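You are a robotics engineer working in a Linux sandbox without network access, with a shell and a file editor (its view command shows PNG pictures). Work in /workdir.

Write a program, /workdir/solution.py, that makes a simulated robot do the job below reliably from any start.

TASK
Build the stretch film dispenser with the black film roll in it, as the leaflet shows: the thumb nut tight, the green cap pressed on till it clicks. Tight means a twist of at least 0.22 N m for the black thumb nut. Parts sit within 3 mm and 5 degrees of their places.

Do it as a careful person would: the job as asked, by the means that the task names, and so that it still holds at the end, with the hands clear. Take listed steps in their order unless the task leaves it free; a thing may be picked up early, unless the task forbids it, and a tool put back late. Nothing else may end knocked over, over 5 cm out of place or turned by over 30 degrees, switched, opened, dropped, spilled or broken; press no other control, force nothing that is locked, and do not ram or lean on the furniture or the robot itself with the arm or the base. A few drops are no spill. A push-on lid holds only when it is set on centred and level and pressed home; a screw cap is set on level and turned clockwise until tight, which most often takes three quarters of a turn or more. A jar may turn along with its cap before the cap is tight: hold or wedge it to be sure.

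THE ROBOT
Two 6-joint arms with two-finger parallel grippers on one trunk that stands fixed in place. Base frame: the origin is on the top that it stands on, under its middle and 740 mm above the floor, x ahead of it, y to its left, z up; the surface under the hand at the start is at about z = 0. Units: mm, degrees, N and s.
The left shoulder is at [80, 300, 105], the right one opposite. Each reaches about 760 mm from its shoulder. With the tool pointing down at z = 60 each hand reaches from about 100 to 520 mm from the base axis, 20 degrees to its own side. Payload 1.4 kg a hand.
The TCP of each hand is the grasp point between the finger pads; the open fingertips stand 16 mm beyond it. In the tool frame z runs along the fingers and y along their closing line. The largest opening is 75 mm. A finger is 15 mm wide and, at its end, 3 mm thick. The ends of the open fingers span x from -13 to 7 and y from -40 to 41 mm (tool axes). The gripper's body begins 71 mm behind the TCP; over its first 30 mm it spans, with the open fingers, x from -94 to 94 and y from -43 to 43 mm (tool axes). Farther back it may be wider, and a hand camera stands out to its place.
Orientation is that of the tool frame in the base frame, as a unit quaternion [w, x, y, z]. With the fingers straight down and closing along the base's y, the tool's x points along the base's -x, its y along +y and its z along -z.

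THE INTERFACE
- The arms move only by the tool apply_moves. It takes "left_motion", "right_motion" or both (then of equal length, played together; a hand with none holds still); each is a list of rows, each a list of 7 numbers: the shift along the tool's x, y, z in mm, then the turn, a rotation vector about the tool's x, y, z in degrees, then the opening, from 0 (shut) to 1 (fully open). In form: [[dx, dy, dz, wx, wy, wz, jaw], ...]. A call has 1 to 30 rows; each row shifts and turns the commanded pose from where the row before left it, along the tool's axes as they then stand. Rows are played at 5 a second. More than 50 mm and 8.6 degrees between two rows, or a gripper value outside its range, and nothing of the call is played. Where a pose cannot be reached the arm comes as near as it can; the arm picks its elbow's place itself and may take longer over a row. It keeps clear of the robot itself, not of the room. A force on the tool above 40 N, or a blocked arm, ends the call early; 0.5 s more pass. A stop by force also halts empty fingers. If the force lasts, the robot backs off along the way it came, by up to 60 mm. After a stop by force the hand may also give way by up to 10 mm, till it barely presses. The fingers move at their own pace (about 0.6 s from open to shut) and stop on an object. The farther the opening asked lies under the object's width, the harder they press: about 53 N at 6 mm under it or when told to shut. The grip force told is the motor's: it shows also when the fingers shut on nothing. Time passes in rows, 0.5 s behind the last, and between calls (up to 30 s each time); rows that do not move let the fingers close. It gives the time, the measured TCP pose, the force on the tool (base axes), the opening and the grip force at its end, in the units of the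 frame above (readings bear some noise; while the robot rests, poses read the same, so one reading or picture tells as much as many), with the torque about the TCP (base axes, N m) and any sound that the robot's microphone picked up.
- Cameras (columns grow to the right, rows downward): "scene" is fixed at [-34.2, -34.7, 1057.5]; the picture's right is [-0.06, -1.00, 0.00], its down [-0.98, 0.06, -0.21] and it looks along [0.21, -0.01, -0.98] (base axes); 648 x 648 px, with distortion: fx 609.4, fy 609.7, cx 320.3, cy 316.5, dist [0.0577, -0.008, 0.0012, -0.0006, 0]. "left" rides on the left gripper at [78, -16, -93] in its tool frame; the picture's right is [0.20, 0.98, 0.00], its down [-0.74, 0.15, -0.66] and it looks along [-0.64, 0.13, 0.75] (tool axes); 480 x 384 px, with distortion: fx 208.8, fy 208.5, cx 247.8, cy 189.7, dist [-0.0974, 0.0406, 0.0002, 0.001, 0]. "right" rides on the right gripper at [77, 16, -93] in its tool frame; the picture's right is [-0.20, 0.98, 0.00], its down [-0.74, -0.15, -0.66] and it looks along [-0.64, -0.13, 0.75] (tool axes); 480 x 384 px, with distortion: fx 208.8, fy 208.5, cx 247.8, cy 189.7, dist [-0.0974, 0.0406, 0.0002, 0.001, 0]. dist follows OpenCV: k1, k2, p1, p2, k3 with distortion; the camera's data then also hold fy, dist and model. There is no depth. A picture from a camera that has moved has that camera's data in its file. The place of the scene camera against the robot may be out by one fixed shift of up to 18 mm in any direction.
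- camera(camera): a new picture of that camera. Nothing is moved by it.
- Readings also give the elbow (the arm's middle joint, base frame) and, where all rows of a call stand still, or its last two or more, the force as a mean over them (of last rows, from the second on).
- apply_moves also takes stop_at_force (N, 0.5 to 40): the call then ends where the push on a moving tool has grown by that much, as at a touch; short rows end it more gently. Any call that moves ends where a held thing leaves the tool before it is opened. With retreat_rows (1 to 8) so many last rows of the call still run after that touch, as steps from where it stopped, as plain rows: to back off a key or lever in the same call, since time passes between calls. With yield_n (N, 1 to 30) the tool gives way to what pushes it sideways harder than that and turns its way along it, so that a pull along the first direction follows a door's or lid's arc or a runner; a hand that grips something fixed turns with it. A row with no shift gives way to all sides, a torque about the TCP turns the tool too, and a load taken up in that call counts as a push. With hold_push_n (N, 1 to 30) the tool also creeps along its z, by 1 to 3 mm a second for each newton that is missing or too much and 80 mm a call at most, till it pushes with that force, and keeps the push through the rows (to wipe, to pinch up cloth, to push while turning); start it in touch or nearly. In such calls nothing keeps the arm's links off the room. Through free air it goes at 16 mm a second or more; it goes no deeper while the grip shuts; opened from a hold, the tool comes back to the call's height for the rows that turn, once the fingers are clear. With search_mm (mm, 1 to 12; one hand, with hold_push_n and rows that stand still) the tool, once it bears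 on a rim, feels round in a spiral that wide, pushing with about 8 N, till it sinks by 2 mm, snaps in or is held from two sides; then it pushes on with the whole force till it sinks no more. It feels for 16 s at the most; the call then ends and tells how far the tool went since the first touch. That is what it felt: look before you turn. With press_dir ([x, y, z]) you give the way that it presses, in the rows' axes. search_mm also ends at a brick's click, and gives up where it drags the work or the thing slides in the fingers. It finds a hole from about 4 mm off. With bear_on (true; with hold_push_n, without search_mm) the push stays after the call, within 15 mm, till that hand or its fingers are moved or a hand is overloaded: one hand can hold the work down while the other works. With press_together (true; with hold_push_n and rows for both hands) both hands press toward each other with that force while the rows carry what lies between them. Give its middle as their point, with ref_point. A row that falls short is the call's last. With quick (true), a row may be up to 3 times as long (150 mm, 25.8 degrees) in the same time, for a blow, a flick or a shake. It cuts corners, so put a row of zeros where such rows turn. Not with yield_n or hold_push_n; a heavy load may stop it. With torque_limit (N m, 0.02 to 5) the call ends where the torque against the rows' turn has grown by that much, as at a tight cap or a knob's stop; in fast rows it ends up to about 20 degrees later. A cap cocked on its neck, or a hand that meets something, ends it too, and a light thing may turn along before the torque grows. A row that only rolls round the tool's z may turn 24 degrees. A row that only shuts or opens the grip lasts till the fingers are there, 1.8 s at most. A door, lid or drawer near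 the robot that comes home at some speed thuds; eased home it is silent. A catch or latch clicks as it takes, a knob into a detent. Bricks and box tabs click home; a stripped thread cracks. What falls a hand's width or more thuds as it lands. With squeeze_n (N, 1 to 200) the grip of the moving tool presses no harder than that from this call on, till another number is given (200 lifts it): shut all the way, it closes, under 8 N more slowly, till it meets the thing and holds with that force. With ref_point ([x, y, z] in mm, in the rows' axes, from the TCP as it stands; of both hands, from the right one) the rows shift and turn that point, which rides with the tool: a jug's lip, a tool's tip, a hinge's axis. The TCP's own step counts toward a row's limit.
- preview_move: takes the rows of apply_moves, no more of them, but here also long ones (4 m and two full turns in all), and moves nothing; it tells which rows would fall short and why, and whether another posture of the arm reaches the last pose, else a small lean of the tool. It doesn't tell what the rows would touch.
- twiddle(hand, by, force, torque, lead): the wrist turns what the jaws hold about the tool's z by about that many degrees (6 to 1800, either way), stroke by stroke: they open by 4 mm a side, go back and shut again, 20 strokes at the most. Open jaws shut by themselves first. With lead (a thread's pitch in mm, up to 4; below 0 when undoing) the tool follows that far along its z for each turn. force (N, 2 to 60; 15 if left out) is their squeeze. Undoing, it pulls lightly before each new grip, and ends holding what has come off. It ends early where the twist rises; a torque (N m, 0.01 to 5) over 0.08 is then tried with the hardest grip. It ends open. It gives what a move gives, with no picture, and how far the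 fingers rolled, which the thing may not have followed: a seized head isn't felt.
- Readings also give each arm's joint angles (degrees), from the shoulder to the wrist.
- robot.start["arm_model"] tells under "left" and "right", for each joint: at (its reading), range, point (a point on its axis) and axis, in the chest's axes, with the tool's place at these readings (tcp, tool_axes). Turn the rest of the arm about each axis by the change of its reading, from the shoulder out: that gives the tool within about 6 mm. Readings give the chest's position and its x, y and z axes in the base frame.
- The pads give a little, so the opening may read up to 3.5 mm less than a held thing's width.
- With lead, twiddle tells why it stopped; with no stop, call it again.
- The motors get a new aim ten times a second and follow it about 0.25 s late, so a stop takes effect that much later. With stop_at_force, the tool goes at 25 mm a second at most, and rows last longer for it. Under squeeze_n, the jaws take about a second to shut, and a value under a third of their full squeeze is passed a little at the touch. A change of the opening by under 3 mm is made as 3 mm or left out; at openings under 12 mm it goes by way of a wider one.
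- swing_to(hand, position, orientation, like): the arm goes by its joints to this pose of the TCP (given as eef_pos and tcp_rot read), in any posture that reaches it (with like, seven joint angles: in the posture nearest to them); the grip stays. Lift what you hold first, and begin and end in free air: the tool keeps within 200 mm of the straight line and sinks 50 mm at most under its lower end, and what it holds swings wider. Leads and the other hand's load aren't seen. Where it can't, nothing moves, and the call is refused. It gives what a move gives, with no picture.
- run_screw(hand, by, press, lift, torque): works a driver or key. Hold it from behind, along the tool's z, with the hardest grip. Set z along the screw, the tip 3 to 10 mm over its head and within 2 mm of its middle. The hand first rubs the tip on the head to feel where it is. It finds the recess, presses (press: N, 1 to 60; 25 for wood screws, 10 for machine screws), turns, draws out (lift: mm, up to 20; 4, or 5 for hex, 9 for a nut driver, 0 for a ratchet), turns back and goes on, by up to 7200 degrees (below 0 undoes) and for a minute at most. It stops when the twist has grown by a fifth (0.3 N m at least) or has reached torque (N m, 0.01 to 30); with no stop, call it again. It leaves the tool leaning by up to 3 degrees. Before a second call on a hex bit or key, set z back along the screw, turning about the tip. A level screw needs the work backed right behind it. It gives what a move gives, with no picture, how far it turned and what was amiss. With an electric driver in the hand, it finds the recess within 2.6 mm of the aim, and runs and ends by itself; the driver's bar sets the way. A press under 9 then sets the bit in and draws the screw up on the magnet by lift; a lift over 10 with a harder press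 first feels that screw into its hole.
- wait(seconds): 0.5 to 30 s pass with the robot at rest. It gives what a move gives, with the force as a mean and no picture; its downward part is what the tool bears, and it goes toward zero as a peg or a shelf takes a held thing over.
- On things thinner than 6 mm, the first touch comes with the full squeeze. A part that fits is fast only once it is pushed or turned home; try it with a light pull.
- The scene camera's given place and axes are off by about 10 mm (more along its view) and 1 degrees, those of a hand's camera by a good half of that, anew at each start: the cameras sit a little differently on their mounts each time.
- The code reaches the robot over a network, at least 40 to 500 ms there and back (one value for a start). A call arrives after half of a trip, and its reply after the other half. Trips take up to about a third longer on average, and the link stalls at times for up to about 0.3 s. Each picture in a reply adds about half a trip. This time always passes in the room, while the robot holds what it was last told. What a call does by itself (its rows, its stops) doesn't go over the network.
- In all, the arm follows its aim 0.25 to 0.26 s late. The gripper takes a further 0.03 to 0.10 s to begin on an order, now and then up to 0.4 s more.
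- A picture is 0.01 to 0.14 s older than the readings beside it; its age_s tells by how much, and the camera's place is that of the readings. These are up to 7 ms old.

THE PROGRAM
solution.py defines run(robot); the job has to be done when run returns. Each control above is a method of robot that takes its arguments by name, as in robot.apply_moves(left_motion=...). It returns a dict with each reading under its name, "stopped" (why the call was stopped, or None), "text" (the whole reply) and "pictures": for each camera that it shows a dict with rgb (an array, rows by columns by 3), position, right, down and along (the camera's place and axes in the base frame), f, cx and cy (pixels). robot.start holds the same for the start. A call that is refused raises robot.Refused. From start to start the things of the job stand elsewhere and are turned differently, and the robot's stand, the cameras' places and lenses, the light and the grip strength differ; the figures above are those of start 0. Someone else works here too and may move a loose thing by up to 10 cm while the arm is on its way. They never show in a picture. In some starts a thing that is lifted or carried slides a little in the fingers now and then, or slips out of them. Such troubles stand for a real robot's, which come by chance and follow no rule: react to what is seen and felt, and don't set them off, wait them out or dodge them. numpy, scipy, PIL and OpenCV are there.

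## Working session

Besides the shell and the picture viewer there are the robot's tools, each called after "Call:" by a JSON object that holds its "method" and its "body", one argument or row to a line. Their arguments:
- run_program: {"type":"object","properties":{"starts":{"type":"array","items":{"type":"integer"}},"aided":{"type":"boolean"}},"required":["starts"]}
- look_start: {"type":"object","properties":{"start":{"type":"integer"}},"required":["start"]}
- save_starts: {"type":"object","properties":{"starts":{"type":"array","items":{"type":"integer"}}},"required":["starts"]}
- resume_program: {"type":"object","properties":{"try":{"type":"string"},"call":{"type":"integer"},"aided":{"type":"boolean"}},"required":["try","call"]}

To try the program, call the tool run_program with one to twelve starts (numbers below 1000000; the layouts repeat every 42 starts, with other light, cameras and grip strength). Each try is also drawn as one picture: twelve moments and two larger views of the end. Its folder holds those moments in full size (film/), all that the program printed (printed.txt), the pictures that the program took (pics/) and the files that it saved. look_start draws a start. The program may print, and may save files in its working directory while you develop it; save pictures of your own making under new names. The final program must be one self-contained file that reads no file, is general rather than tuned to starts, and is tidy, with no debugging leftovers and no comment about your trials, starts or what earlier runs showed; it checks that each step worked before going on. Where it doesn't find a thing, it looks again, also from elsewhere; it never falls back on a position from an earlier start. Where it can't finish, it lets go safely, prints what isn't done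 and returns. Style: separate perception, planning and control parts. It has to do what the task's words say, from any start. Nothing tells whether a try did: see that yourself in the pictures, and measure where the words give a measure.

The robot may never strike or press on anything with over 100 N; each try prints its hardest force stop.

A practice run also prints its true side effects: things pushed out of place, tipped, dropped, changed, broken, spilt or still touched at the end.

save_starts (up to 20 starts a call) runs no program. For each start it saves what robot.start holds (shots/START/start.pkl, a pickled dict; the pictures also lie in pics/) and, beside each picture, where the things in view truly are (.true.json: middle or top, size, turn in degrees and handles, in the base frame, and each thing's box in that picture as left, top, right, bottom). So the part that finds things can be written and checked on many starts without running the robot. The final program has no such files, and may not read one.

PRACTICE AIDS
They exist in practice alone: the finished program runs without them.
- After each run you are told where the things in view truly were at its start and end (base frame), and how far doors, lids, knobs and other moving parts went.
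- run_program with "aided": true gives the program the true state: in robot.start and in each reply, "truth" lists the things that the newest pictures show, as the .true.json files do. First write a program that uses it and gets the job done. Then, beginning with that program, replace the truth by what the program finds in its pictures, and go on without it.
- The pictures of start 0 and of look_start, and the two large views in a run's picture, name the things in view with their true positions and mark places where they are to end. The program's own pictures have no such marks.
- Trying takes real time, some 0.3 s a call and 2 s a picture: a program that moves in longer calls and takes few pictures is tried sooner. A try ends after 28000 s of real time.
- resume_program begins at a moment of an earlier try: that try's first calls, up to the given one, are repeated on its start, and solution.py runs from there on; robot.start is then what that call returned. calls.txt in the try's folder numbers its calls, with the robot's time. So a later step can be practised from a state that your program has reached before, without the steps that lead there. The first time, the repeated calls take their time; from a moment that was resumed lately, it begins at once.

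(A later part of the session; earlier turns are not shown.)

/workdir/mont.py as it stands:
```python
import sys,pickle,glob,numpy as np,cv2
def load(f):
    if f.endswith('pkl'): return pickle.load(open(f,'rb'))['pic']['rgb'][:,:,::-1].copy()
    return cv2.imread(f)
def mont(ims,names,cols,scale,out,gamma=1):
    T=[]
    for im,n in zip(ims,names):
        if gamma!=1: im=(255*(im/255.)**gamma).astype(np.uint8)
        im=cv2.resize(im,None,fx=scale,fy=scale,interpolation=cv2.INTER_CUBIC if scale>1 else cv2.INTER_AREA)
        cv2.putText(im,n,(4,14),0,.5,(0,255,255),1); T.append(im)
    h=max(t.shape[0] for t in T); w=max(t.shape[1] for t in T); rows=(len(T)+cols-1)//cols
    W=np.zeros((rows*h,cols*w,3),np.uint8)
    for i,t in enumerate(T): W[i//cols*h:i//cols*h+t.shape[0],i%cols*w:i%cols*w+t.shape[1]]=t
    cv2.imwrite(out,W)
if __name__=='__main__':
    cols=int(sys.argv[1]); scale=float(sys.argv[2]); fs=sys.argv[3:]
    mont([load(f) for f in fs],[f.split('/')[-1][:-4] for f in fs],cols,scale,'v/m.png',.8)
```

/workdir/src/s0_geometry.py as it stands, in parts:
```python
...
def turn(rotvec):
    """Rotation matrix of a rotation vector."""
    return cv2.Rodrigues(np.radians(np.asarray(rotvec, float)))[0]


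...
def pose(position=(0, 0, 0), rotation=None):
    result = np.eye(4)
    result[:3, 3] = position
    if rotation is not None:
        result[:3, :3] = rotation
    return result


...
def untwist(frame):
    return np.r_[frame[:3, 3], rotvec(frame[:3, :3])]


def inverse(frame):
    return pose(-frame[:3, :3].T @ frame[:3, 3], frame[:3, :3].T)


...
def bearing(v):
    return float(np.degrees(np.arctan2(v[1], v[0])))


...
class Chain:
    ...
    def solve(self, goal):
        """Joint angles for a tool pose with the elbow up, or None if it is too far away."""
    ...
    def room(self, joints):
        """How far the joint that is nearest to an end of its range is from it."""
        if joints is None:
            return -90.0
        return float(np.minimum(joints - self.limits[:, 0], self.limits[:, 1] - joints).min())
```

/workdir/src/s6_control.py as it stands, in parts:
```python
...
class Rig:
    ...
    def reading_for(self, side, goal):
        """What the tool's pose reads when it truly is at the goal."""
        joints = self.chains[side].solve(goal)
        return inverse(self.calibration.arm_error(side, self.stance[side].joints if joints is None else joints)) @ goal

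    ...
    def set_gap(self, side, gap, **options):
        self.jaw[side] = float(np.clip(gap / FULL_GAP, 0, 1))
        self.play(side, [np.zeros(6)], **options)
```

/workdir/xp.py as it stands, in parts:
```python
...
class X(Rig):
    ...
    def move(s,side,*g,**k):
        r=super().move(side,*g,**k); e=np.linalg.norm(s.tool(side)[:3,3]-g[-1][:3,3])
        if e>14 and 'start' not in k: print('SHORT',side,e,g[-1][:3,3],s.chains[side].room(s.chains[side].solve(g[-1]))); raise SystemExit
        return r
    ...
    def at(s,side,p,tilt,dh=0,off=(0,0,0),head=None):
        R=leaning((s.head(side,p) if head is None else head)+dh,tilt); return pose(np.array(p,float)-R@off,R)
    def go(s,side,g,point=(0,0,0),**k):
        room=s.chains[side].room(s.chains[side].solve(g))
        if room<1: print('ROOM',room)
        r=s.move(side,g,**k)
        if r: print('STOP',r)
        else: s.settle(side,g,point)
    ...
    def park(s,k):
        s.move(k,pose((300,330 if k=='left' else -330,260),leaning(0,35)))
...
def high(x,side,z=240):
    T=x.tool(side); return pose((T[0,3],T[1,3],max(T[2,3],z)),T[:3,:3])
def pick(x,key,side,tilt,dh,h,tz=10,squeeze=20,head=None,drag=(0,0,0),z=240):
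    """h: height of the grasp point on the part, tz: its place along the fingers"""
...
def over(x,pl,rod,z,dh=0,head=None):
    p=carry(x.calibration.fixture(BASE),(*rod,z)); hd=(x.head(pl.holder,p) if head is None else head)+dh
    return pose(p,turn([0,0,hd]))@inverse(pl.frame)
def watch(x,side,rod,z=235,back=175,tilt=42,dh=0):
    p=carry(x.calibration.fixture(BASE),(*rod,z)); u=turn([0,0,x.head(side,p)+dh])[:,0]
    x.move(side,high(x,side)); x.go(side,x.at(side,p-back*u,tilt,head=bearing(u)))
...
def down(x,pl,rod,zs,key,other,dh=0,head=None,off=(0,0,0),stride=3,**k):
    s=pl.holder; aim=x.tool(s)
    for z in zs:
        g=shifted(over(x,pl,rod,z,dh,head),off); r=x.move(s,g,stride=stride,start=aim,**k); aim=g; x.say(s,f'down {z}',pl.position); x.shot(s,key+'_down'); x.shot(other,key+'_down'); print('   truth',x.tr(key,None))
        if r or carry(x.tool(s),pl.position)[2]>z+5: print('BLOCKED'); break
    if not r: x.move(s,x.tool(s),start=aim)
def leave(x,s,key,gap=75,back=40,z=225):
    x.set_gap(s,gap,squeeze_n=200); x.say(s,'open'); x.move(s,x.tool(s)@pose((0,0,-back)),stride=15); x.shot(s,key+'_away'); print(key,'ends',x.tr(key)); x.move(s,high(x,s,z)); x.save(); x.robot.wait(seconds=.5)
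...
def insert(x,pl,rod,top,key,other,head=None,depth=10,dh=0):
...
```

```bash
cd /workdir; cat src/s3_calibration.py; cat src/s6_control.py
```

```text
from s2_vision import *  # BUILD: drop

# ======================================================================================
# Perception: where the hands, the cameras and the fixtures truly are
# ======================================================================================

SIDES = ("left", "right")


@dataclass
class Placed:
    """A body at a pose, in the base frame or in the tool frame of the hand that holds it.

    doubt is the standard deviation of that pose as a twist in the body's own frame.
    """

    body: Body
    frame: np.ndarray
    doubt: tuple = (0, 0, 0, 0, 0, 0)
    holder: str = None
    support: float = 0.0
    count: float = 0.0
    covariance: np.ndarray = None

    @property
    def position(self):
        return self.frame[:3, 3]

    @property
    def axis(self):
        return self.frame[:3, 2]


class Calibration:
    """A Kalman filter over the errors of the arms and cameras and over the places of the two fixtures."""

    PRIOR = {
        "left arm": [1.5] * 6 + [0.8] * 3, "right arm": [1.5] * 6 + [0.8] * 3,
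        "left": [4, 4, 7, 0.45, 0.45, 0.45], "right": [4, 4, 7, 0.45, 0.45, 0.45],
        "scene": [12, 12, 16, 0.9, 0.9, 0.9],
        BASE.name: [15, 15, 2], BOARD.name: [15, 15, 2],
    }
    TREMOR = [0.7, 0.7, 0.7, 0.2, 0.2, 0.2]
    SEAT_TREMOR = [0.15, 0.15, 0.3, 0.05, 0.05, 0.05]
    HAND_MASS_CENTRE = (-44, 0, -110)

    def __init__(self, chains):
        self.chains = chains
        ends = np.cumsum([len(doubts) for doubts in self.PRIOR.values()])
        self.index = {name: np.arange(end - len(doubts), end) for (name, doubts), end in zip(self.PRIOR.items(), ends)}
        self.values = np.zeros(ends[-1])
        self.covariance = np.diag(np.concatenate(list(self.PRIOR.values())) ** 2.0)
        self.fixtures = {}

    def arm_error(self, side, joints, values=None):
        """The motion that takes the tool from where it is read to where it is."""
        errors = (self.values if values is None else values)[self.index[side + " arm"]]
        read, points, axes = self.chains[side].forward(joints)
        levers = (np.cross(carry(read, self.HAND_MASS_CENTRE) - points[1:4], -UP) * axes[1:4]).sum(1) / 300
        sag = np.r_[0, errors[6:] * levers, 0, 0]
        return self.chains[side].forward(joints + errors[:6] + sag)[0] @ inverse(read)

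    def fixture(self, body, values=None):
        x, y, yaw = (self.values if values is None else values)[self.index[body.name]]
        return self.fixtures[body] @ twist([x, y, 0, 0, 0, yaw])

    def seat(self, name, values=None):
        return twist((self.values if values is None else values)[self.index[name]])

    def camera(self, view, values=None):
        told = view.told @ self.seat(view.name, values)
        return self.arm_error(view.name, view.stance[view.name].joints, values) @ told if view.name in SIDES else told

    def tool(self, side, stance, values=None):
        return self.arm_error(side, stance[side].joints, values) @ stance[side].frame

    def doubt(self, name):
        return np.sqrt(np.diag(self.covariance)[self.index[name]])

    def cover_fingers(self, view):
        if view.name in SIDES:
            own = view.stance[view.name]
            to_camera = inverse(view.told @ self.seat(view.name)) @ own.frame
            view.cover([carry(to_camera, hull) for hull in Fingers(own.gap).hulls()], 3)

    def fit(self, view, things=(), blockers=(), fixtures=None, fingers=False, search=False):
        """Fits fixtures, fingers and loose things to one picture, without taking the outcome over yet."""
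        fixtures = list(self.fixtures if fixtures is None else fixtures)
        return PictureFit(self, view, list(things), list(blockers), fixtures, fingers).solve(search)

    def adopt(self, fitted):
        """Takes over what a fit tells about the robot and the fixtures."""
        known, count = fitted.known, len(fitted.known)
        before = self.covariance[np.ix_(known, known)]
        gain = np.linalg.solve(before, self.covariance[known]).T
        self.values += gain @ (fitted.result.values[:count] - self.values[known])
        self.covariance -= gain @ (before - fitted.result.covariance[:count, :count]) @ gain.T


class PictureFit:
    """The fit of one picture. Its unknowns are some of the calibration's, a tremor, and the things' poses."""

    def __init__(self, calibration, view, things, blockers, fixtures, fingers):
        self.calibration, self.view, self.things, self.fixtures = calibration, view, things, fixtures
        self.blockers = blockers + [Placed(body, calibration.fixture(body))
                                    for body in calibration.fixtures if body not in fixtures]
        self.fingers = [Fingers(view.stance[view.name].gap)] if fingers else []
        holders = {thing.holder for thing in things} | {view.name}
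        names = [view.name] + [side + " arm" for side in SIDES if side in holders] + [body.name for body in fixtures]
        self.known = np.concatenate([calibration.index[name] for name in names])
        self.free = [np.flatnonzero(thing.doubt) for thing in things]
        self.result = None

    def unpack(self, values):
        """The camera's pose, its own tool's pose as it sees it, the calibration's values and the things' frames."""
        state, rest = self.calibration.values.copy(), values[len(self.known):]
        state[self.known] = values[:len(self.known)]
        camera = self.calibration.camera(self.view, state) @ twist(rest[:6])
        tool = None
        if self.view.name in SIDES:
            seated = self.view.told @ self.calibration.seat(self.view.name, state) @ twist(rest[6:12])
            tool = inverse(seated) @ self.view.stance[self.view.name].frame
        frames, rest = [], rest[12:]
        for thing, free in zip(self.things, self.free):
            change = np.zeros(6)
            change[free], rest = rest[:len(free)], rest[len(free):]
            frames.append(thing.frame @ twist(change))
        return camera, tool, state, frames

    def place(self, values):
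        camera, tool, state, frames = self.unpack(values)
        world = inverse(camera)

        def seen(thing, frame):
            if thing.holder is None:
                return world @ frame
            if thing.holder == self.view.name:
                return tool @ frame
            return world @ self.calibration.tool(thing.holder, self.view.stance, state) @ frame

        return ([seen(thing, frame) for thing, frame in zip(self.things, frames)]
                + [world @ self.calibration.fixture(body, state) for body in self.fixtures]
                + [tool for _ in self.fingers] + [seen(thing, thing.frame) for thing in self.blockers])

    def solve(self, search):
        calibration = self.calibration
        doubts = np.concatenate([calibration.TREMOR, calibration.SEAT_TREMOR]
                                + [np.array(thing.doubt)[free] for thing, free in zip(self.things, self.free)])
        mean = np.r_[calibration.values[self.known], np.zeros(len(doubts))]
        covariance = block_diag(calibration.covariance[np.ix_(self.known, self.known)], np.diag(doubts ** 2.0))
        fitted = [thing.body for thing in self.things] + self.fixtures + self.fingers
        calibration.cover_fingers(self.view)
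        scene = Scene(self.view, fitted, [thing.body for thing in self.blockers], self.place, mean, covariance)
        self.result = scene.search() if search else scene.refine(mean)
        return self

    @property
    def camera(self):
        return self.unpack(self.result.values)[0]

    def found(self, number=0):
        """One of the loose things at its fitted pose."""
        first = len(self.known) + 12 + sum(len(free) for free in self.free[:number])
        rows = first + np.arange(len(self.free[number]))
        covariance = np.zeros((6, 6))
        covariance[np.ix_(self.free[number], self.free[number])] = self.result.covariance[np.ix_(rows, rows)]
        return replace(self.things[number], frame=self.unpack(self.result.values)[3][number], covariance=covariance,
                       support=self.result.support[number], count=self.result.count[number])

    def support(self, body):
        """The share and the number of a fixture's edge samples that met an edge."""
        number = len(self.things) + self.fixtures.index(body)
        return self.result.support[number], self.result.count[number]
from s3_calibration import *  # BUILD: drop

# ======================================================================================
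# Control: moving the hands to true poses
# ======================================================================================

FULL_GAP = 75.0


class Rig:
    """The robot, its latest readings and its calibration. All goals are true poses of a tool."""

    ROWS_PER_CALL = 30

    def __init__(self, robot):
        self.robot = robot
        self.chains = {side: Chain(robot.start, side) for side in SIDES}
        self.calibration = Calibration(self.chains)
        self.jaw = {side: 1.0 for side in SIDES}
        self.reply = self.stance = None
        self.take(robot.start)

    def take(self, reply):
        self.reply = reply
        self.stance = {}
        for side in SIDES:
            rotation = Rotation.from_quat(np.roll(reply[side + "_tcp_rot"], -1)).as_matrix()
            self.stance[side] = Stance(pose(reply[side + "_eef_pos"], rotation),
                                       np.array(reply[side + "_joint angles"])[Chain.JOINTS],
                                       reply[side + "_finger_gap"])

    def tool(self, side):
        return self.calibration.tool(side, self.stance)

    def gap(self, side):
        return self.stance[side].gap

    def force(self, side):
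        return np.array(self.reply[side + "_force"], float)

    def look(self, name):
        return View(name, self.robot.camera(camera=name)["pictures"][name], self.stance)

    def reading_for(self, side, goal):
        """What the tool's pose reads when it truly is at the goal."""
        joints = self.chains[side].solve(goal)
        return inverse(self.calibration.arm_error(side, self.stance[side].joints if joints is None else joints)) @ goal

    def rows(self, side, goals, stride, start=None, swing=7.0):
        rows, last = [], self.stance[side].frame if start is None else self.reading_for(side, start)
        for goal in (self.reading_for(side, goal) for goal in goals):
            step = untwist(inverse(last) @ goal)
            count = int(np.ceil(max(np.linalg.norm(step[:3]) / stride, np.linalg.norm(step[3:]) / swing, 0.01)))
            frames = [between(last, goal, k / count) for k in range(count + 1)]
            rows += [untwist(inverse(a) @ b) for a, b in zip(frames, frames[1:])]
            last = goal
        return rows

    def play(self, side, rows, **options):
        """Plays rows of shifts and turns, and tells why they were stopped, if they were."""
        for first in range(0, len(rows), self.ROWS_PER_CALL):
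            motion = [[*map(float, row), self.jaw[side]] for row in rows[first:first + self.ROWS_PER_CALL]]
            self.take(self.robot.apply_moves(**{side + "_motion": motion}, **options))
            if self.reply["stopped"]:
                return self.reply["stopped"]
        return None

    def move(self, side, *goals, stride=30.0, start=None, **options):
        return self.play(side, self.rows(side, goals, stride, start), **options)

    def settle(self, side, goal, point=(0, 0, 0), tolerance=0.8, tries=3):
        """Corrects the tool's pose till a point of it is where the goal puts it."""
        for _ in range(tries):
            tool = self.tool(side)
            if (np.linalg.norm(carry(goal, point) - carry(tool, point)) < tolerance
                    and np.linalg.norm(untwist(inverse(tool) @ goal)[3:]) < 1.5 * tolerance):
                break
            self.move(side, goal)

    def set_gap(self, side, gap, **options):
        self.jaw[side] = float(np.clip(gap / FULL_GAP, 0, 1))
        self.play(side, [np.zeros(6)], **options)
```

```bash
cd /workdir; cat xp.py; cat solution.py; cat dev.py
```

```text
# helpers for experiments on the robot
import os
from dev import *
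from s6_control import *
NAMES=dict(cork='cork brake disc',yellow='yellow core plug',roll='black film roll',red='red core plug',roller='white guide roller',bar='bridge bar',collar='brass collar',nut='black thumb nut',cap='green end cap',base='dispenser base')
class X(Rig):
    def __init__(s,robot,cal=None):
        if 'arm_model' not in robot.start:
            robot.start={**pickle.load(open('/workdir/shots/0/start.pkl','rb')),**robot.start}
        super().__init__(robot); s.n=0; s.truth={}; os.makedirs('d',exist_ok=True); s.calls=0
        s.jaw={k:min(1,s.gap(k)/75) if s.reply[k+'_finger_force']<2 else 0. for k in SIDES}
        if cal:
            c=s.calibration; c.values,c.covariance,fx=pickle.load(open(cal,'rb')); c.fixtures={BASE:fx[0],BOARD:fx[1]}
    def play(s,side,rows,**k):
        r=super().play(side,rows,**k); extra=[l for l in s.reply['text'].split('\n') if not l.startswith(('left_','right_','left joints','right joints','chest','t:'))]
        if extra: print('      >>',side,extra)
        return r
    def move(s,side,*g,**k):
        r=super().move(side,*g,**k); e=np.linalg.norm(s.tool(side)[:3,3]-g[-1][:3,3])
        if e>14 and 'start' not in k: print('SHORT',side,e,g[-1][:3,3],s.chains[side].room(s.chains[side].solve(g[-1]))); raise SystemExit
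        return r
    def save(s):
        c=s.calibration; pickle.dump((c.values,c.covariance,[c.fixtures[BASE],c.fixtures[BOARD]]),open('cal.pkl','wb'))
    def shot(s,name,tag=''):
        r=s.robot.camera(camera=name); tr=r.get('truth') or []
        if isinstance(tr,dict): tr=tr.get('things',[])
        for t in tr: s.truth[t['name']]=t
        pickle.dump(dict(pic=r['pictures'][name],cam=name,stance={k:tuple(v) for k,v in s.stance.items()},truth=tr,values=s.calibration.values.copy()),open(f'd/{s.n:03d}_{name[0]}_{tag}.pkl','wb')); s.n+=1
        return View(name,r['pictures'][name],s.stance)
    def cal(s,side,tag='cal',search=False,**k):
        f=s.calibration.fit(s.shot(side,tag),fingers=s.gap(side)>70,search=search,**k); s.calibration.adopt(f); return f
    def tr(s,key,cam='scene'):
        if cam: s.shot(cam,'tr')
        t=s.truth[NAMES[key]]; return np.array(t['centre'],float),t['tilt'],t['yaw']
    def head(s,side,p): return bearing(np.array(p)[:2]-s.chains[side].foot[:2])
    def at(s,side,p,tilt,dh=0,off=(0,0,0),head=None):
        R=leaning((s.head(side,p) if head is None else head)+dh,tilt); return pose(np.array(p,float)-R@off,R)
    def go(s,side,g,point=(0,0,0),**k):
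        room=s.chains[side].room(s.chains[side].solve(g))
        if room<1: print('ROOM',room)
        r=s.move(side,g,**k)
        if r: print('STOP',r)
        else: s.settle(side,g,point)
    def say(s,side,tag,point=(0,0,0)):
        r=s.reply; extra=[l for l in r['text'].split('\n') if not l.startswith(('left','right','chest','t:'))]
        print(tag,'t',r['t'],carry(s.tool(side),point).round(1),'F',s.force(side),'T',r[side+'_wrist_torque'],'gap',s.gap(side),r[side+'_finger_force'])
    def boot(s,base):
        c=s.calibration
        for k in SIDES: c.adopt(c.fit(View(k,s.robot.start['pictures'][k],s.stance),fingers=True,search=True))
        c.fixtures={BASE:pose((*base,0)),BOARD:pose((base[0]+25,base[1]-215,0))}
        for k in SIDES: s.move(k,pose(s.tool(k)[:3,3]+[-10,0,100],leaning(0,25)))
        for k in SIDES:
            b=np.array([*base,0.]); u=unit((b-s.chains[k].foot)*[1,1,0])
            for i,(back,z,tilt,dh) in enumerate([(130,240,22,0),(60,235,28,-25),(60,235,28,25),(130,200,15,0)]):
                s.go(k,s.at(k,b-back*u+[0,0,z],tilt,dh)); f=s.cal(k,search=i<2); print(k,f.result.support)
            s.park(k)
        s.save()
    def park(s,k):
        s.move(k,pose((300,330 if k=='left' else -330,260),leaning(0,35)))
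def load(fn):
    d=pickle.load(open(fn,'rb')); return View(d['cam'],d['pic'],{k:Stance(*v) for k,v in d['stance'].items()}),d
BODY=dict(cork=CORK,yellow=YELLOW,roll=ROLL,red=RED,roller=ROLLER,bar=BAR,collar=COLLAR,nut=NUT,cap=CAP)
WIDTH=dict(cork=54,yellow=58,roll=56,red=58,roller=26,bar=28,collar=22,nut=38,cap=18)
def raised(T,z): return shifted(T,[0,0,z])
def high(x,side,z=240):
    T=x.tool(side); return pose((T[0,3],T[1,3],max(T[2,3],z)),T[:3,:3])
def pick(x,key,side,tilt,dh,h,tz=10,squeeze=20,head=None,drag=(0,0,0),z=240):
    """h: height of the grasp point on the part, tz: its place along the fingers"""
    c,_,yaw=x.tr(key); c=c+x.calibration.fixture(BASE)[:3,3]-[305,15,0]; c[2]=max(0,x.truth[NAMES[key]]['foot_top_z'][0])
    pl=Placed(BODY[key],pose(c,turn([0,0,wrapped(yaw+90,180) if key=='bar' else 0])),(3,3,.3,0,0,3*(key=='bar')))
    gp=(0.5 if tz<15 else 2.5,0,tz)
    def G():
        if key=='bar': return x.at(side,pl.position+[0,0,h],tilt,0,gp,head=bearing(pl.frame[:,1]*(1 if side=='right' else -1)))
        return x.at(side,pl.position+[0,0,h],tilt,dh,gp,head)
    g=G(); x.set_gap(side,min(75,WIDTH[key]+24),squeeze_n=200); pre=g@pose((0,0,-45))
    x.move(side,high(x,side,z),x.at(side,(*pre[:2,3],max(z,pre[2,3])),35)); x.go(side,pre,gp)
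    for stage in (22,0):
        f=x.calibration.fit(x.shot(side,key+'_look'),[pl],search=stage>0,fixtures=[]); q=f.found(); x.calibration.adopt(f)
        seen=x.calibration.camera(f.view)@inverse(f.camera)@q.frame
        print(key,'seen',(seen[:3,3]-c).round(1),'sup %.2f'%q.support); pl=replace(pl,frame=pose(seen[:3,3],q.frame[:3,:3]),doubt=(1.5,1.5,.5,0,0,1.*(key=='bar')))
        g=G(); x.go(side,g@pose((0,0,-stage)),gp,stride=10)
    x.shot(side,key+'_at'); x.say(side,'at',gp); x.set_gap(side,0,squeeze_n=squeeze); x.play(side,[np.zeros(6)]*2); x.say(side,'shut',gp)
    T=x.tool(side); held=inverse(T)@pose(pl.position,turn([0,0,bearing(T[:,1])-90])); held[1,3]=0
    x.move(side,shifted(T,np.array(drag)+[0,0,2]),shifted(T,np.array(drag)+[0,0,30]),stride=8)
    return Placed(BODY[key],held,(2,.3,2,.4,3,.3*(key=='bar')),side)
def inhand(x,pl,cams,tag='',blockers=(),search=True):
    for cam in cams:
        f=x.calibration.fit(x.shot(cam,pl.body.name.split()[-1]+tag),[pl],blockers,search=search); x.calibration.adopt(f); q=f.found()
        fr=f.place(f.result.values); rel=inverse(fr[1])@fr[0]
        print('  ',cam,'moved',untwist(inverse(pl.frame)@q.frame).round(2),'sup',f.result.support,'in base',rel[:3,3].round(2),'axis',np.degrees(rel[:2,2]).round(1))
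        if cam==pl.holder: pl=replace(pl,frame=q.frame)
    return pl
def over(x,pl,rod,z,dh=0,head=None):
    p=carry(x.calibration.fixture(BASE),(*rod,z)); hd=(x.head(pl.holder,p) if head is None else head)+dh
    return pose(p,turn([0,0,hd]))@inverse(pl.frame)
def watch(x,side,rod,z=235,back=175,tilt=42,dh=0):
    p=carry(x.calibration.fixture(BASE),(*rod,z)); u=turn([0,0,x.head(side,p)+dh])[:,0]
    x.move(side,high(x,side)); x.go(side,x.at(side,p-back*u,tilt,head=bearing(u)))
def align(x,pl,rod,z,other,n=2,dh=0,head=None,key=None,blockers=()):
    s=pl.holder
    for i in range(n):
        pl=inhand(x,pl,[s]+([other] if other else []),blockers=blockers)
        if key: print('   truth',x.tr(key,None))
        x.go(s,over(x,pl,rod,z,dh,head),pl.position)
    return pl
def down(x,pl,rod,zs,key,other,dh=0,head=None,off=(0,0,0),stride=3,**k):
    s=pl.holder; aim=x.tool(s)
    for z in zs:
        g=shifted(over(x,pl,rod,z,dh,head),off); r=x.move(s,g,stride=stride,start=aim,**k); aim=g; x.say(s,f'down {z}',pl.position); x.shot(s,key+'_down'); x.shot(other,key+'_down'); print('   truth',x.tr(key,None))
        if r or carry(x.tool(s),pl.position)[2]>z+5: print('BLOCKED'); break
    if not r: x.move(s,x.tool(s),start=aim)
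def leave(x,s,key,gap=75,back=40,z=225):
    x.set_gap(s,gap,squeeze_n=200); x.say(s,'open'); x.move(s,x.tool(s)@pose((0,0,-back)),stride=15); x.shot(s,key+'_away'); print(key,'ends',x.tr(key)); x.move(s,high(x,s,z)); x.save(); x.robot.wait(seconds=.5)
SEAT=dict(cork=(SPINDLE,18),yellow=(SPINDLE,28),roll=(SPINDLE,38),red=(SPINDLE,125),roller=(POST,38),bar=((0,0),161),collar=(SPINDLE,171),nut=(SPINDLE,183),cap=(POST,171))
def stack(x,key):
    out=[]
    for k,(rod,z) in SEAT.items():
        if k==key: return out
        out.append(Placed(BODY[k],x.calibration.fixture(BASE)@pose((*rod,z))))
def fuse(x,pl,cams,key):
    """both cameras in turn; returns the part and its pose in the base's frame as the pictures show it"""
    rels=[]
    for cam in cams:
        f=x.calibration.fit(x.shot(cam,key+'_h'),[pl],stack(x,key),search=True); x.calibration.adopt(f); q=f.found()
        fr=f.place(f.result.values); rel=inverse(fr[1])@fr[0]; rels.append(rel)
        print('  ',cam,'moved',untwist(inverse(pl.frame)@q.frame).round(1),'sup',f.result.support,'in base',rel[:3,3].round(2),'axis',np.degrees(rel[:2,2]).round(1),'yaw %.1f'%bearing(rel[:,0]))
        pl=replace(pl,frame=q.frame,doubt=tuple(np.where(np.array(pl.doubt)>0,np.sqrt(np.diag(q.covariance))+[.7,.1,.2,.1,.3,.1],0)))
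    return replace(pl,doubt=(2,.3,2,.4,2,.3*(key=='bar')))
def fine(x,s,g,point,tol=.5):
    for i in range(7):
        e=carry(x.tool(s),point)-carry(g,point)
        if np.hypot(*e[:2])<tol and abs(e[2])<1.5: break
        x.move(s,g)
    print('   fine',i,e.round(1))
def insert(x,pl,rod,top,key,other,head=None,depth=10,dh=0):
    s=pl.holder
    for attempt in range(4):
        for i in range(2):
            pl=fuse(x,pl,[s,other],key); print('   truth',x.tr(key,None)); g=over(x,pl,rod,top+4,dh,head); fine(x,s,g,pl.position)
        aim=shifted(g,[0,0,-4-depth]); x.move(s,aim,start=g,stride=3); x.say(s,'try',pl.position); print('   truth',x.tr(key,other))
        if carry(x.tool(s),pl.position)[2]<top-2.5: return pl
        x.move(s,shifted(g,[0,0,2]),start=aim,stride=5)
    raise SystemExit
import sys; sys.path.insert(0,'/workdir')
from xp import *
def run(robot):
    x=X(robot,'/workdir/cal_b.pkl'); s,o='right','left'
    pl=pick(x,'bar',s,32,0,5,tz=12,squeeze=200,z=225)
    x.move(s,high(x,s,120),x.at(s,(300,-130,235),35,30)); x.go(s,over(x,pl,(0,0),206,head=90)); watch(x,o,(0,0),z=250,back=200,dh=25)
    pl=insert(x,pl,(0,0),196,'bar',o,head=90)
    pl=insert(x,pl,(0,0),180,'bar',o,head=90,depth=10)
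    down(x,pl,(0,0),(160,),'bar',o,head=90); leave(x,s,'bar',gap=50,z=215)
    x.move(s,x.at(s,(250,-60,235),35))
    pl=pick(x,'collar',s,22,-25,6,tz=16,squeeze=200,z=200)
    x.move(s,high(x,s,100),x.at(s,(200,-40,230),30)); x.go(s,over(x,pl,SPINDLE,206)); watch(x,o,SPINDLE)
    pl=insert(x,pl,SPINDLE,196,'collar',o)
    down(x,pl,SPINDLE,(173,),'collar',o); leave(x,s,'collar',gap=45,z=215)
# helpers for offline work
import sys,pickle,glob,json,time; sys.path.insert(0,'/workdir/src'); sys.path.insert(0,'/workdir')
from s3_calibration import *
from mont import mont
np.set_printoptions(suppress=True,linewidth=200,precision=2)
def quat(q): return Rotation.from_quat([q[1],q[2],q[3],q[0]]).as_matrix()
def stance_of(r): return {s:Stance(pose(r[s+'_eef_pos'],quat(r[s+'_tcp_rot'])),np.array(r[s+'_joint angles'])[Chain.JOINTS],r[s+'_finger_gap']) for s in SIDES}
def draw(f,sc=2,gamma=.7,crop=None):
    v=f.view; im=cv2.resize((255*(v.rgb[:,:,::-1]/255)**gamma).astype(np.uint8),None,fx=sc,fy=sc,interpolation=cv2.INTER_CUBIC)
    S=Scene(v,[t.body for t in f.things]+f.fixtures+f.fingers,[t.body for t in f.blockers],f.place,f.result.values,np.eye(len(f.result.values)))
    e,px,n,own,_=S.samples(f.result.values)
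    if len(px):
        off,st=v.nearest_edges(px,n,e.tint,.8)
        for p,o,s in zip(px,off,st): cv2.circle(im,tuple(((p+.5)*sc-.5).round().astype(int)),1,(0,255,255) if abs(o)<.8 and s>.22 else (255,0,255),-1)
    return im if crop is None else im[crop[1]*sc:crop[3]*sc,crop[0]*sc:crop[2]*sc]
```

```bash
cd /workdir; python3 - <<'E'
s=open('xp.py').read()
s=s.replace("held=inverse(T)@pose(pl.position,turn([0,0,bearing(T[:,1])-90])); held[1,3]=0","held=inverse(T)@pose(pl.position,turn([0,0,bearing(T[:,1])-90-(90 if key=='bar' and side=='right' else -90 if key=='bar' else 0)])); held[1,3]=0")
open('xp.py','w').write(s)
E
cat > solution.py <<'E'
import sys; sys.path.insert(0,'/workdir')
from xp import *
def run(robot):
    x=X(robot,'/workdir/cal_b.pkl'); s,o='right','left'
    pl=pick(x,'bar',s,32,0,6,tz=12,squeeze=200,z=225)
    x.move(s,high(x,s,120),x.at(s,(300,-130,235),35,30)); x.go(s,over(x,pl,(0,0),206,head=0)); watch(x,o,(0,0),z=250,back=200,dh=25)
    pl=insert(x,pl,(0,0),196,'bar',o,head=0)
    pl=insert(x,pl,(0,0),180,'bar',o,head=0,depth=10)
    down(x,pl,(0,0),(160,),'bar',o,head=0); leave(x,s,'bar',gap=50,z=215)
    x.move(s,x.at(s,(250,-60,235),35))
    pl=pick(x,'collar',s,22,-25,6,tz=16,squeeze=200,z=200)
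    x.move(s,high(x,s,100),x.at(s,(200,-40,230),30)); x.go(s,over(x,pl,SPINDLE,206)); watch(x,o,SPINDLE)
    pl=insert(x,pl,SPINDLE,196,'collar',o)
    down(x,pl,SPINDLE,(173,),'collar',o); leave(x,s,'collar',gap=45,z=215)
E
```

```text
(no output)
```

Call:
{"method": "resume_program", "body": {
  "try": "016_start0",
  "call": 355,
  "aided": true
}}

```text
start 0: the program ran to its end; ended at 442 s after 81 calls; force stops 0; side effects: none; picture: runs/018_start0/film.png
truly, at the start (base frame, mm): cork brake disc middle [169.0, -22.0, 5.0], turned 90.0 degrees; yellow core plug middle [457.0, 14.0, 14.0], turned 161.0 degrees; black film roll middle [224.0, 171.0, 53.0], turned 63.0 degrees; red core plug middle [495.0, -272.0, 18.0], turned -116.0 degrees; white guide roller middle [388.0, -245.0, 69.0], turned -90.0 degrees; bridge bar middle [334.0, -193.0, 23.0], turned -91.0 degrees; brass collar middle [68.0, -56.0, 6.0], turned 101.0 degrees; black thumb nut middle [195.0, 4.0, 11.0], turned -48.0 degrees; green end cap middle [389.0, 57.0, 9.0], turned 179.0 degrees; amber shade middle [395.0, 290.0, 43.0], turned 90.0 degrees; amber shade middle [445.0, 370.0, 43.0], turned 90.0 degrees; amber shade middle [345.0, 370.0, 43.0], turned 90.0 degrees; silver knob middle [280.0, 300.0, 9.0], turned 90.0 degrees; silver knob middle [260.0, 370.0, 9.0], turned 90.0 degrees; brass sleeve middle [435.0, 485.0, 15.0], turned 90.0 degrees; brass sleeve middle [435.0, 570.0, 15.0], turned 90.0 degrees
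truly, at the end (base frame, mm): cork brake disc middle [305.0, 58.0, 23.0], turned 97.0 degrees; yellow core plug middle [306.0, 57.0, 42.0], turned 152.0 degrees; black film roll middle [306.0, 57.0, 90.0], turned 16.0 degrees; red core plug middle [305.0, 58.0, 143.0], turned -99.0 degrees; white guide roller middle [306.0, -28.0, 99.0], turned -51.0 degrees; bridge bar middle [306.0, 16.0, 166.0], turned -90.0 degrees; brass collar middle [68.0, -56.0, 6.0], turned 101.0 degrees; black thumb nut middle [188.0, -2.0, 10.0], turned -52.0 degrees; green end cap middle [389.0, 57.0, 9.0], turned 179.0 degrees; dispenser base middle [305.0, 15.0, 98.0], turned -90.0 degrees; silver knob middle [280.0, 300.0, 9.0], turned 90.0 degrees; silver knob middle [260.0, 370.0, 9.0], turned 90.0 degrees; amber shade middle [395.0, 290.0, 43.0], turned 90.0 degrees; amber shade middle [345.0, 370.0, 43.0], turned 90.0 degrees
15., 207.]), 1, -90.0)
   fine 1 [ 0.2  0.1 -0.9]
   right moved [-0.4  0.  -0.   0.2 -1.  -0.1] sup [0.86 0.97 0.  ] in base [  0.49  -0.72 199.5 ] axis [-1.4  0.3] yaw 0.2
   left moved [ 0.4 -0.   0.2  0.  -0.1  0. ] sup [0.69 0.81 1.  ] in base [  0.3    0.03 199.3 ] axis [-1.4  0.2] yaw 0.2
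   truth (array([306.,  15., 203.]), 1, -90.0)
   fine 0 [ 0.3  0.  -0.7]
try t 413.0 [309.1  16.1 184.9] F [4.8 4.2 3.9] T [-0.05, 0.06, -0.03] gap 27.2 52.8
   truth (array([306.,  15., 187.]), 1, -90.0)
   right moved [-0.8  0.1 -0.2 -0.1  0.9 -0. ] sup [0.83 0.92 0.  ] in base [  0.13  -0.99 185.06] axis [-0.1  0.9] yaw 0.2
   left moved [-0.3 -0.  -0.4 -0.  -0.3  0. ] sup [0.73 0.79 1.  ] in base [ -0.39  -0.34 184.26] axis [-0.4  0.8] yaw 0.1
   truth (array([306.,  15., 187.]), 1, -90.0)
   fine 1 [ 0.  -0.1 -0.8]
   right moved [ 0.6 -0.2  0.8  0.2  0.6  0.1] sup [0.8  0.92 0.  ] in base [  0.34  -1.07 184.2 ] axis [0.5 0.1] yaw 0.2
   left moved [-0.5 -0.1 -0.4 -0.  -0.3  0. ] sup [0.74 0.8  0.98] in base [  0.06  -0.46 183.58] axis [0.2 0. ] yaw 0.1
   truth (array([306.,  15., 187.]), 1, -90.0)
   fine 0 [ 0.1 -0.5 -0.4]
try t 418.6 [308.   16.8 168.6] F [2.2 3.1 1.6] T [-0.03, 0.04, 0.02] gap 27.2 53.1
   truth (array([306.,  16., 172.]), 1, -90.0)
down 160 t 420.1 [308.2  17.  162.7] F [1.4 1.7 2.3] T [-0.03, 0.02, -0.03] gap 27.2 52.9
   truth (array([306.,  16., 166.]), 1, -90.0)
open t 422.5 [308.3  11.6 179.7] F [ 0.7  0.  -0.8] T [-0.04, 0.06, 0.0] gap 50.2 0.1
bar ends (array([306.,  16., 166.]), 0, -90.0)
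collar seen [-1.6 10.5  1.7] sup 0.71
      >> right ["right hand out of reach, approached as far as the arm can: row 3 (row 3: the arm would meet the robot's body; short by 7.0 mm and 0.0 degrees)"]
      >> right ["right hand out of reach, approached as far as the arm can: row 1 (row 1: the arm would meet the robot's body; short by 10.0 mm and 1.0 degrees)"]
      >> right ["right hand out of reach, approached as far as the arm can: row 1 (row 1: the arm would meet the robot's body; short by 9.0 mm and 1.0 degrees)"]
      >> right ["right hand out of reach, approached as far as the arm can: row 1 (row 1: the arm would meet the robot's body; short by 10.0 mm and 1.0 degrees)"]
collar seen [-0.7 10.4  2.2] sup 0.67
      >> right ["right hand out of reach, approached as far as the arm can: row 1 (row 1: the arm would meet the robot's body; short by 8.0 mm and 0.0 degrees)"]
SHORT right 31.3112089591298 [ 69.08 -47.36  24.  ] 38.29951491654913
```

View /workdir/runs/018_start0/film.png

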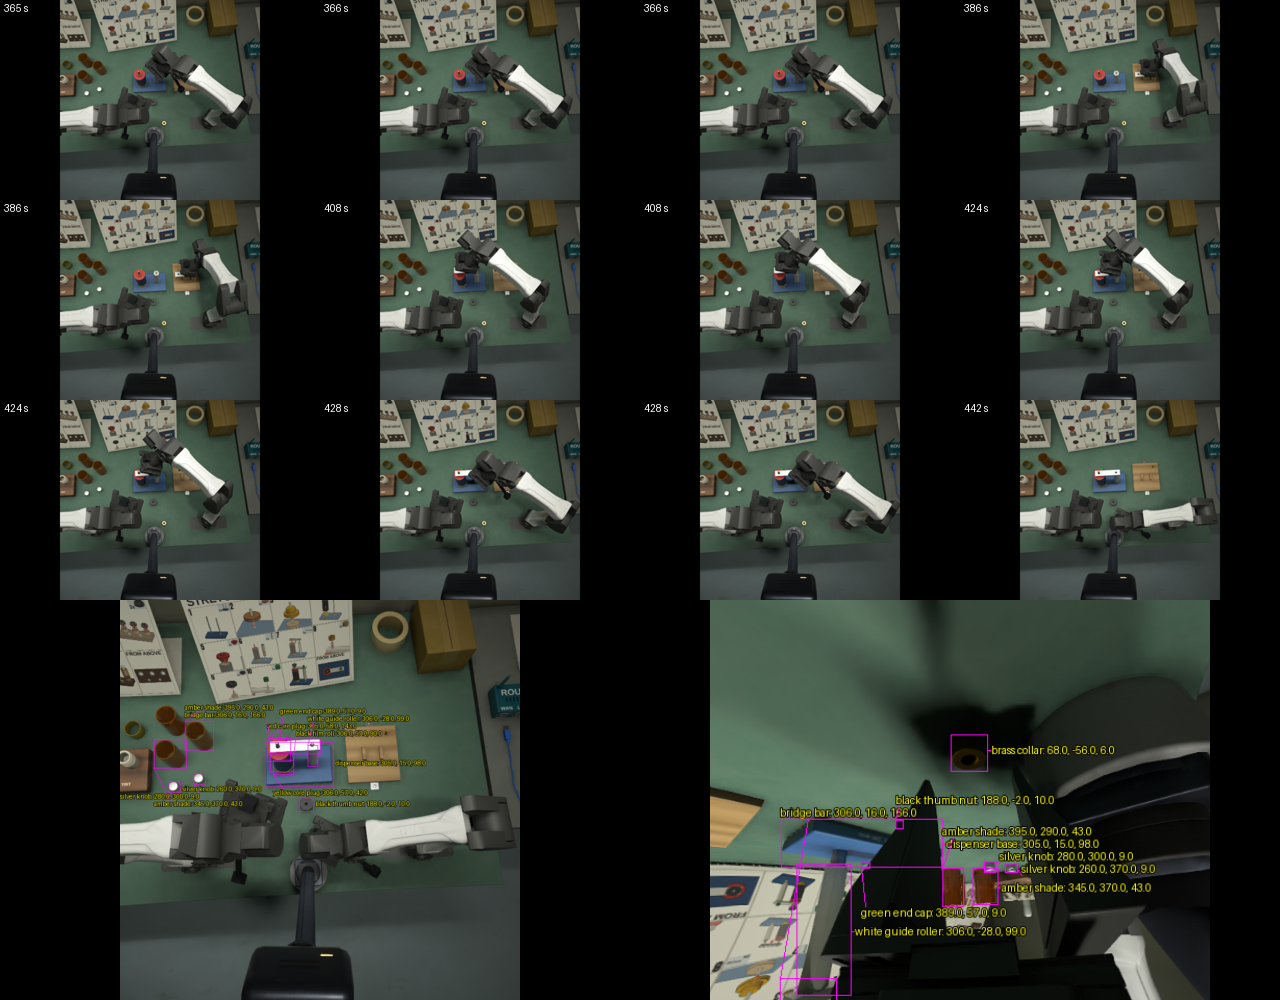

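```bash
cd /workdir; tail -30 runs/018_start0/calls.txt | cut -c1-200; ls runs/018_start0/d; head -30 runs/018_start0/printed.txt
```

```text
407 415.6 s apply_moves
408 415.7 s camera
409 416.4 s camera
410 418.6 s apply_moves
411 418.8 s camera
412 420.1 s apply_moves
413 420.2 s camera
414 420.5 s camera
415 421.4 s apply_moves
416 422.5 s apply_moves
417 423.8 s apply_moves
418 423.9 s camera
419 424.2 s camera
420 425.1 s apply_moves
421 426.3 s wait
422 428.1 s apply_moves
423 428.3 s camera
424 429.4 s apply_moves
425 431.7 s apply_moves
426 433.4 s apply_moves
427 434.3 s apply_moves
428 435.4 s apply_moves
429 436.3 s apply_moves
430 436.4 s camera
431 438.1 s apply_moves
432 439.0 s apply_moves
433 439.9 s apply_moves
434 440.7 s apply_moves
435 440.9 s camera
436 441.9 s apply_moves
000_s_tr.pkl
001_r_bar_look.pkl
002_r_bar_look.pkl
003_r_bar_at.pkl
004_r_bar_h.pkl
005_l_bar_h.pkl
006_r_bar_h.pkl
007_l_bar_h.pkl
008_l_tr.pkl
009_r_bar_h.pkl
010_l_bar_h.pkl
011_r_bar_h.pkl
012_l_bar_h.pkl
013_l_tr.pkl
014_r_bar_h.pkl
015_l_bar_h.pkl
016_r_bar_h.pkl
017_l_bar_h.pkl
018_l_tr.pkl
019_r_bar_down.pkl
020_l_bar_down.pkl
021_r_bar_away.pkl
022_s_tr.pkl
023_s_tr.pkl
024_r_collar_look.pkl
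025_r_collar_look.pkl
bar seen [-3.3 -0.1 -0.9] sup 0.91
bar seen [-3.5  0.6 -0.5] sup 0.89
at t 382.0 [ 332.8 -191.    23.2] F [-0.5 -0.6 -1. ] T [-0.01, 0.0, 0.02] gap 51.8 0.0
shut t 384.4 [ 334.1 -191.2   23.2] F [-0.5  0.1 -0.1] T [0.01, -0.01, 0.01] gap 27.3 53.0
   right moved [ 0.6 -0.1  0.  -0.2 -1.1  0. ] sup [0.81 0.93 0.  ] in base [  1.11  -0.71 204.88] axis [-0.9  0.3] yaw 0.1
   left moved [ 0.1 -0.1  0.2 -0.1  0.2  0. ] sup [0.66 0.82 1.  ] in base [  0.5    0.23 204.89] axis [-0.7  0.3] yaw 0.1
   truth (array([306.,  15., 208.]), 1, -90.0)
   fine 5 [ 0.3 -0.3  0.4]
   right moved [-0.6 -0.2  0.3  0.   2.1 -0.1] sup [0.85 0.93 0.  ] in base [  1.12  -2.12 200.79] axis [ 2. -0.] yaw -0.1
   left moved [ 0.1 -0.1  0.1 -0.  -0.5  0. ] sup [0.69 0.8  1.  ] in base [ -0.05  -0.79 200.73] axis [ 1.6 -0.1] yaw -0.1
   truth (array([307.,  14., 204.]), 1, -90.0)
   fine 2 [-0.1  0.3  0.4]
try t 406.1 [309.4  18.8 197. ] F [1.4 1.3 4.2] T [0.0, 0.05, -0.04] gap 27.2 52.8
   truth (array([308.,  17., 200.]), 3, -90.0)
   right moved [ 0.1 -0.  -0.6  0.1 -1.   0.1] sup [0.78 0.91 0.  ] in base [  0.34  -0.53 203.47] axis [-1.2 -0.7] yaw 0.1
   left moved [ 0.4  0.1  0.2 -0.  -0.1  0. ] sup [0.69 0.75 1.  ] in base [ -0.     0.45 203.49] axis [-1.3 -0.8] yaw 0.0
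   truth (array([306.,  15., 207.]), 1, -90.0)
   fine 1 [ 0.2  0.1 -0.9]
   right moved [-0.4  0.  -0.   0.2 -1.  -0.1] sup [0.86 0.97 0.  ] in base [  0.49  -0.72 199.5 ] axis [-1.4  0.3] yaw 0.2
   left moved [ 0.4 -0.   0.2  0.  -0.1  0. ] sup [0.69 0.81 1.  ] in base [  0.3    0.03 199.3 ] axis [-1.4  0.2] yaw 0.2
   truth (array([306.,  15., 203.]), 1, -90.0)
   fine 0 [ 0.3  0.  -0.7]
try t 413.0 [309.1  16.1 184.9] F [4.8 4.2 3.9] T [-0.05, 0.06, -0.03] gap 27.2 52.8
   truth (array([306.,  15., 187.]), 1, -90.0)
   right moved [-0.8  0.1 -0.2 -0.1  0.9 -0. ] sup [0.83 0.92 0.  ] in base [  0.13  -0.99 185.06] axis [-0.1  0.9] yaw 0.2
   left moved [-0.3 -0.  -0.4 -0.  -0.3  0. ] sup [0.73 0.79 1.  ] in base [ -0.39  -0.34 184.26] axis [-0.4  0.8] yaw 0.1
   truth (array([306.,  15., 187.]), 1, -90.0)
   fine 1 [ 0.  -0.1 -0.8]
   right moved [ 0.6 -0.2  0.8  0.2  0.6  0.1] sup [0.8  0.92 0.  ] in base [  0.34  -1.07 184.2 ] axis [0.5 0.1] yaw 0.2
   left moved [-0.5 -0.1 -0.4 -0.  -0.3  0. ] sup [0.74 0.8  0.98] in base [  0.06  -0.46 183.58] axis [0.2 0. ] yaw 0.1
```

```bash
cd /workdir; cp runs/018_start0/cal.pkl cal_c.pkl; cat >> xp.py <<'E'
def preview(x,side,*goals):
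    rows=[];last=x.stance[side].frame
    for g in goals:
        g=x.reading_for(side,g); rows.append([*map(float,untwist(inverse(last)@g)),x.jaw[side]]); last=g
    return x.robot.preview_move(**{side+'_motion':rows})['text']
E
cat > solution.py <<'E'
import sys; sys.path.insert(0,'/workdir')
from xp import *
import re
def run(robot):
    x=X(robot,'/workdir/cal_c.pkl'); s,o='right','left'
    x.move(s,x.at(s,(250,-160,235),35)); x.park(o); x.set_gap(s,46)
    for tilt in (0,15,30,45):
        for dh in (-60,-40,-20,0,20,40):
            g=x.at(s,(68,-56,6),tilt,dh,(2.5,0,16)); t=preview(x,s,x.at(s,(200,-150,150),20),g@pose((0,0,-45)),g)
            print(tilt,dh,'room %.0f'%x.chains[s].room(x.chains[s].solve(g)),t[:230].replace('\n',' | '))
E
```

```text
(no output)
```

Call:
{"method": "resume_program", "body": {
  "try": "018_start0",
  "call": 421,
  "aided": true
}}

```text
start 0: the program ran to its end; ended at 437 s after 27 calls; force stops 0; side effects: none; picture: runs/019_start0/film.png
truly, at the start (base frame, mm): cork brake disc middle [169.0, -22.0, 5.0], turned 90.0 degrees; yellow core plug middle [457.0, 14.0, 14.0], turned 161.0 degrees; black film roll middle [224.0, 171.0, 53.0], turned 63.0 degrees; red core plug middle [495.0, -272.0, 18.0], turned -116.0 degrees; white guide roller middle [388.0, -245.0, 69.0], turned -90.0 degrees; bridge bar middle [334.0, -193.0, 23.0], turned -91.0 degrees; brass collar middle [68.0, -56.0, 6.0], turned 101.0 degrees; black thumb nut middle [195.0, 4.0, 11.0], turned -48.0 degrees; green end cap middle [389.0, 57.0, 9.0], turned 179.0 degrees; amber shade middle [395.0, 290.0, 43.0], turned 90.0 degrees; amber shade middle [445.0, 370.0, 43.0], turned 90.0 degrees; amber shade middle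 [345.0, 370.0, 43.0], turned 90.0 degrees; silver knob middle [280.0, 300.0, 9.0], turned 90.0 degrees; silver knob middle [260.0, 370.0, 9.0], turned 90.0 degrees; brass sleeve middle [435.0, 485.0, 15.0], turned 90.0 degrees; brass sleeve middle [435.0, 570.0, 15.0], turned 90.0 degrees
truly, at the end (base frame, mm): cork brake disc middle [305.0, 58.0, 23.0], turned 97.0 degrees; yellow core plug middle [306.0, 57.0, 42.0], turned 152.0 degrees; black film roll middle [306.0, 57.0, 90.0], turned 16.0 degrees; red core plug middle [305.0, 58.0, 143.0], turned -99.0 degrees; white guide roller middle [306.0, -28.0, 99.0], turned -51.0 degrees; bridge bar middle [306.0, 16.0, 166.0], turned -90.0 degrees; brass collar middle [68.0, -56.0, 6.0], turned 101.0 degrees; black thumb nut middle [188.0, -2.0, 10.0], turned -52.0 degrees; green end cap middle [389.0, 57.0, 9.0], turned 179.0 degrees; amber shade middle [345.0, 370.0, 43.0], turned 90.0 degrees; amber shade middle [395.0, 290.0, 43.0], turned 90.0 degrees; silver knob middle [280.0, 300.0, 9.0], turned 90.0 degrees; silver knob middle [260.0, 370.0, 9.0], turned 90.0 degrees; amber shade middle [445.0, 370.0, 43.0], turned 90.0 degrees; dispenser base middle [305.0, 15.0, 98.0], turned -90.0 degrees; brass sleeve middle [435.0, 485.0, 15.0], turned 90.0 degrees
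t by 43.0 mm and 0.0 degrees; no clear posture reaches the last pose from here; it does with the tool turned by [7.0, 13.0, 3.0] degrees about the
15 40 room 42 right hand would fall short: row 3 (row 3: the arm would meet the robot's body; short by 18.0 mm and 0.0 degrees; no clear posture reaches the last pose from here; it does with the tool turned by [2.0, 15.0, 3.0] degrees about the
30 -60 room 38 right hand would fall short: row 2, 3 (row 2: the arm would meet the robot's body; short by 14.0 mm and 1.0 degrees; no clear posture reaches the last pose from here; it does with the tool turned by [6.0, 27.0, 11.0] degrees about
30 -40 room 32 right hand would fall short: row 3 (row 3: the arm would meet the robot's body; short by 11.0 mm and 0.0 degrees; no clear posture reaches the last pose from here; it does with the tool turned by [-2.0, 14.0, 5.0] degrees about th
30 -20 room 28 right hand would fall short: row 3 (row 3: the arm would meet the robot's body; short by 7.0 mm and 0.0 degrees; no clear posture reaches the last pose from here; it does with the tool turned by [5.0, 12.0, 8.0] degrees about the 
30 0 room 27 right hand would fall short: row 2, 3 (row 2: the arm would meet the robot's body; short by 36.0 mm and 9.0 degrees; no clear posture reaches the last pose from here; it does with the tool turned by [-10.0, 9.0, 5.0] degrees about
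30 20 room 28 every row is in reach
30 40 room 32 every row is in reach
45 -60 room 34 right hand would fall short: row 3 (row 3: the arm would meet the robot's body; short by 45.0 mm and 0.0 degrees; no clear posture reaches the last pose from here; it does with the tool turned by [3.0, 26.0, 15.0] degrees about th
45 -40 room 22 right hand would fall short: row 3 (row 3: the arm would meet the robot's body; short by 8.0 mm and 0.0 degrees; no clear posture reaches the last pose from here; it does with the tool turned by [-3.0, 13.0, 8.0] degrees about the
45 -20 room 15 every row is in reach
45 0 room 12 right hand would fall short: row 2, 3 (row 2: the arm would meet the robot's body; short by 101.0 mm and 28.0 degrees; no clear posture reaches the last pose from here; it does with the tool turned by [10.0, -8.0, -8.0] degrees ab
45 20 room 15 right hand would fall short: row 2, 3 (row 2: the arm would meet the robot's body; short by 87.0 mm and 35.0 degrees; no clear posture reaches the last pose from here; it does with the tool turned by [-14.0, -5.0, 0.0] degrees abo
45 40 room 22 every row is in reach
```

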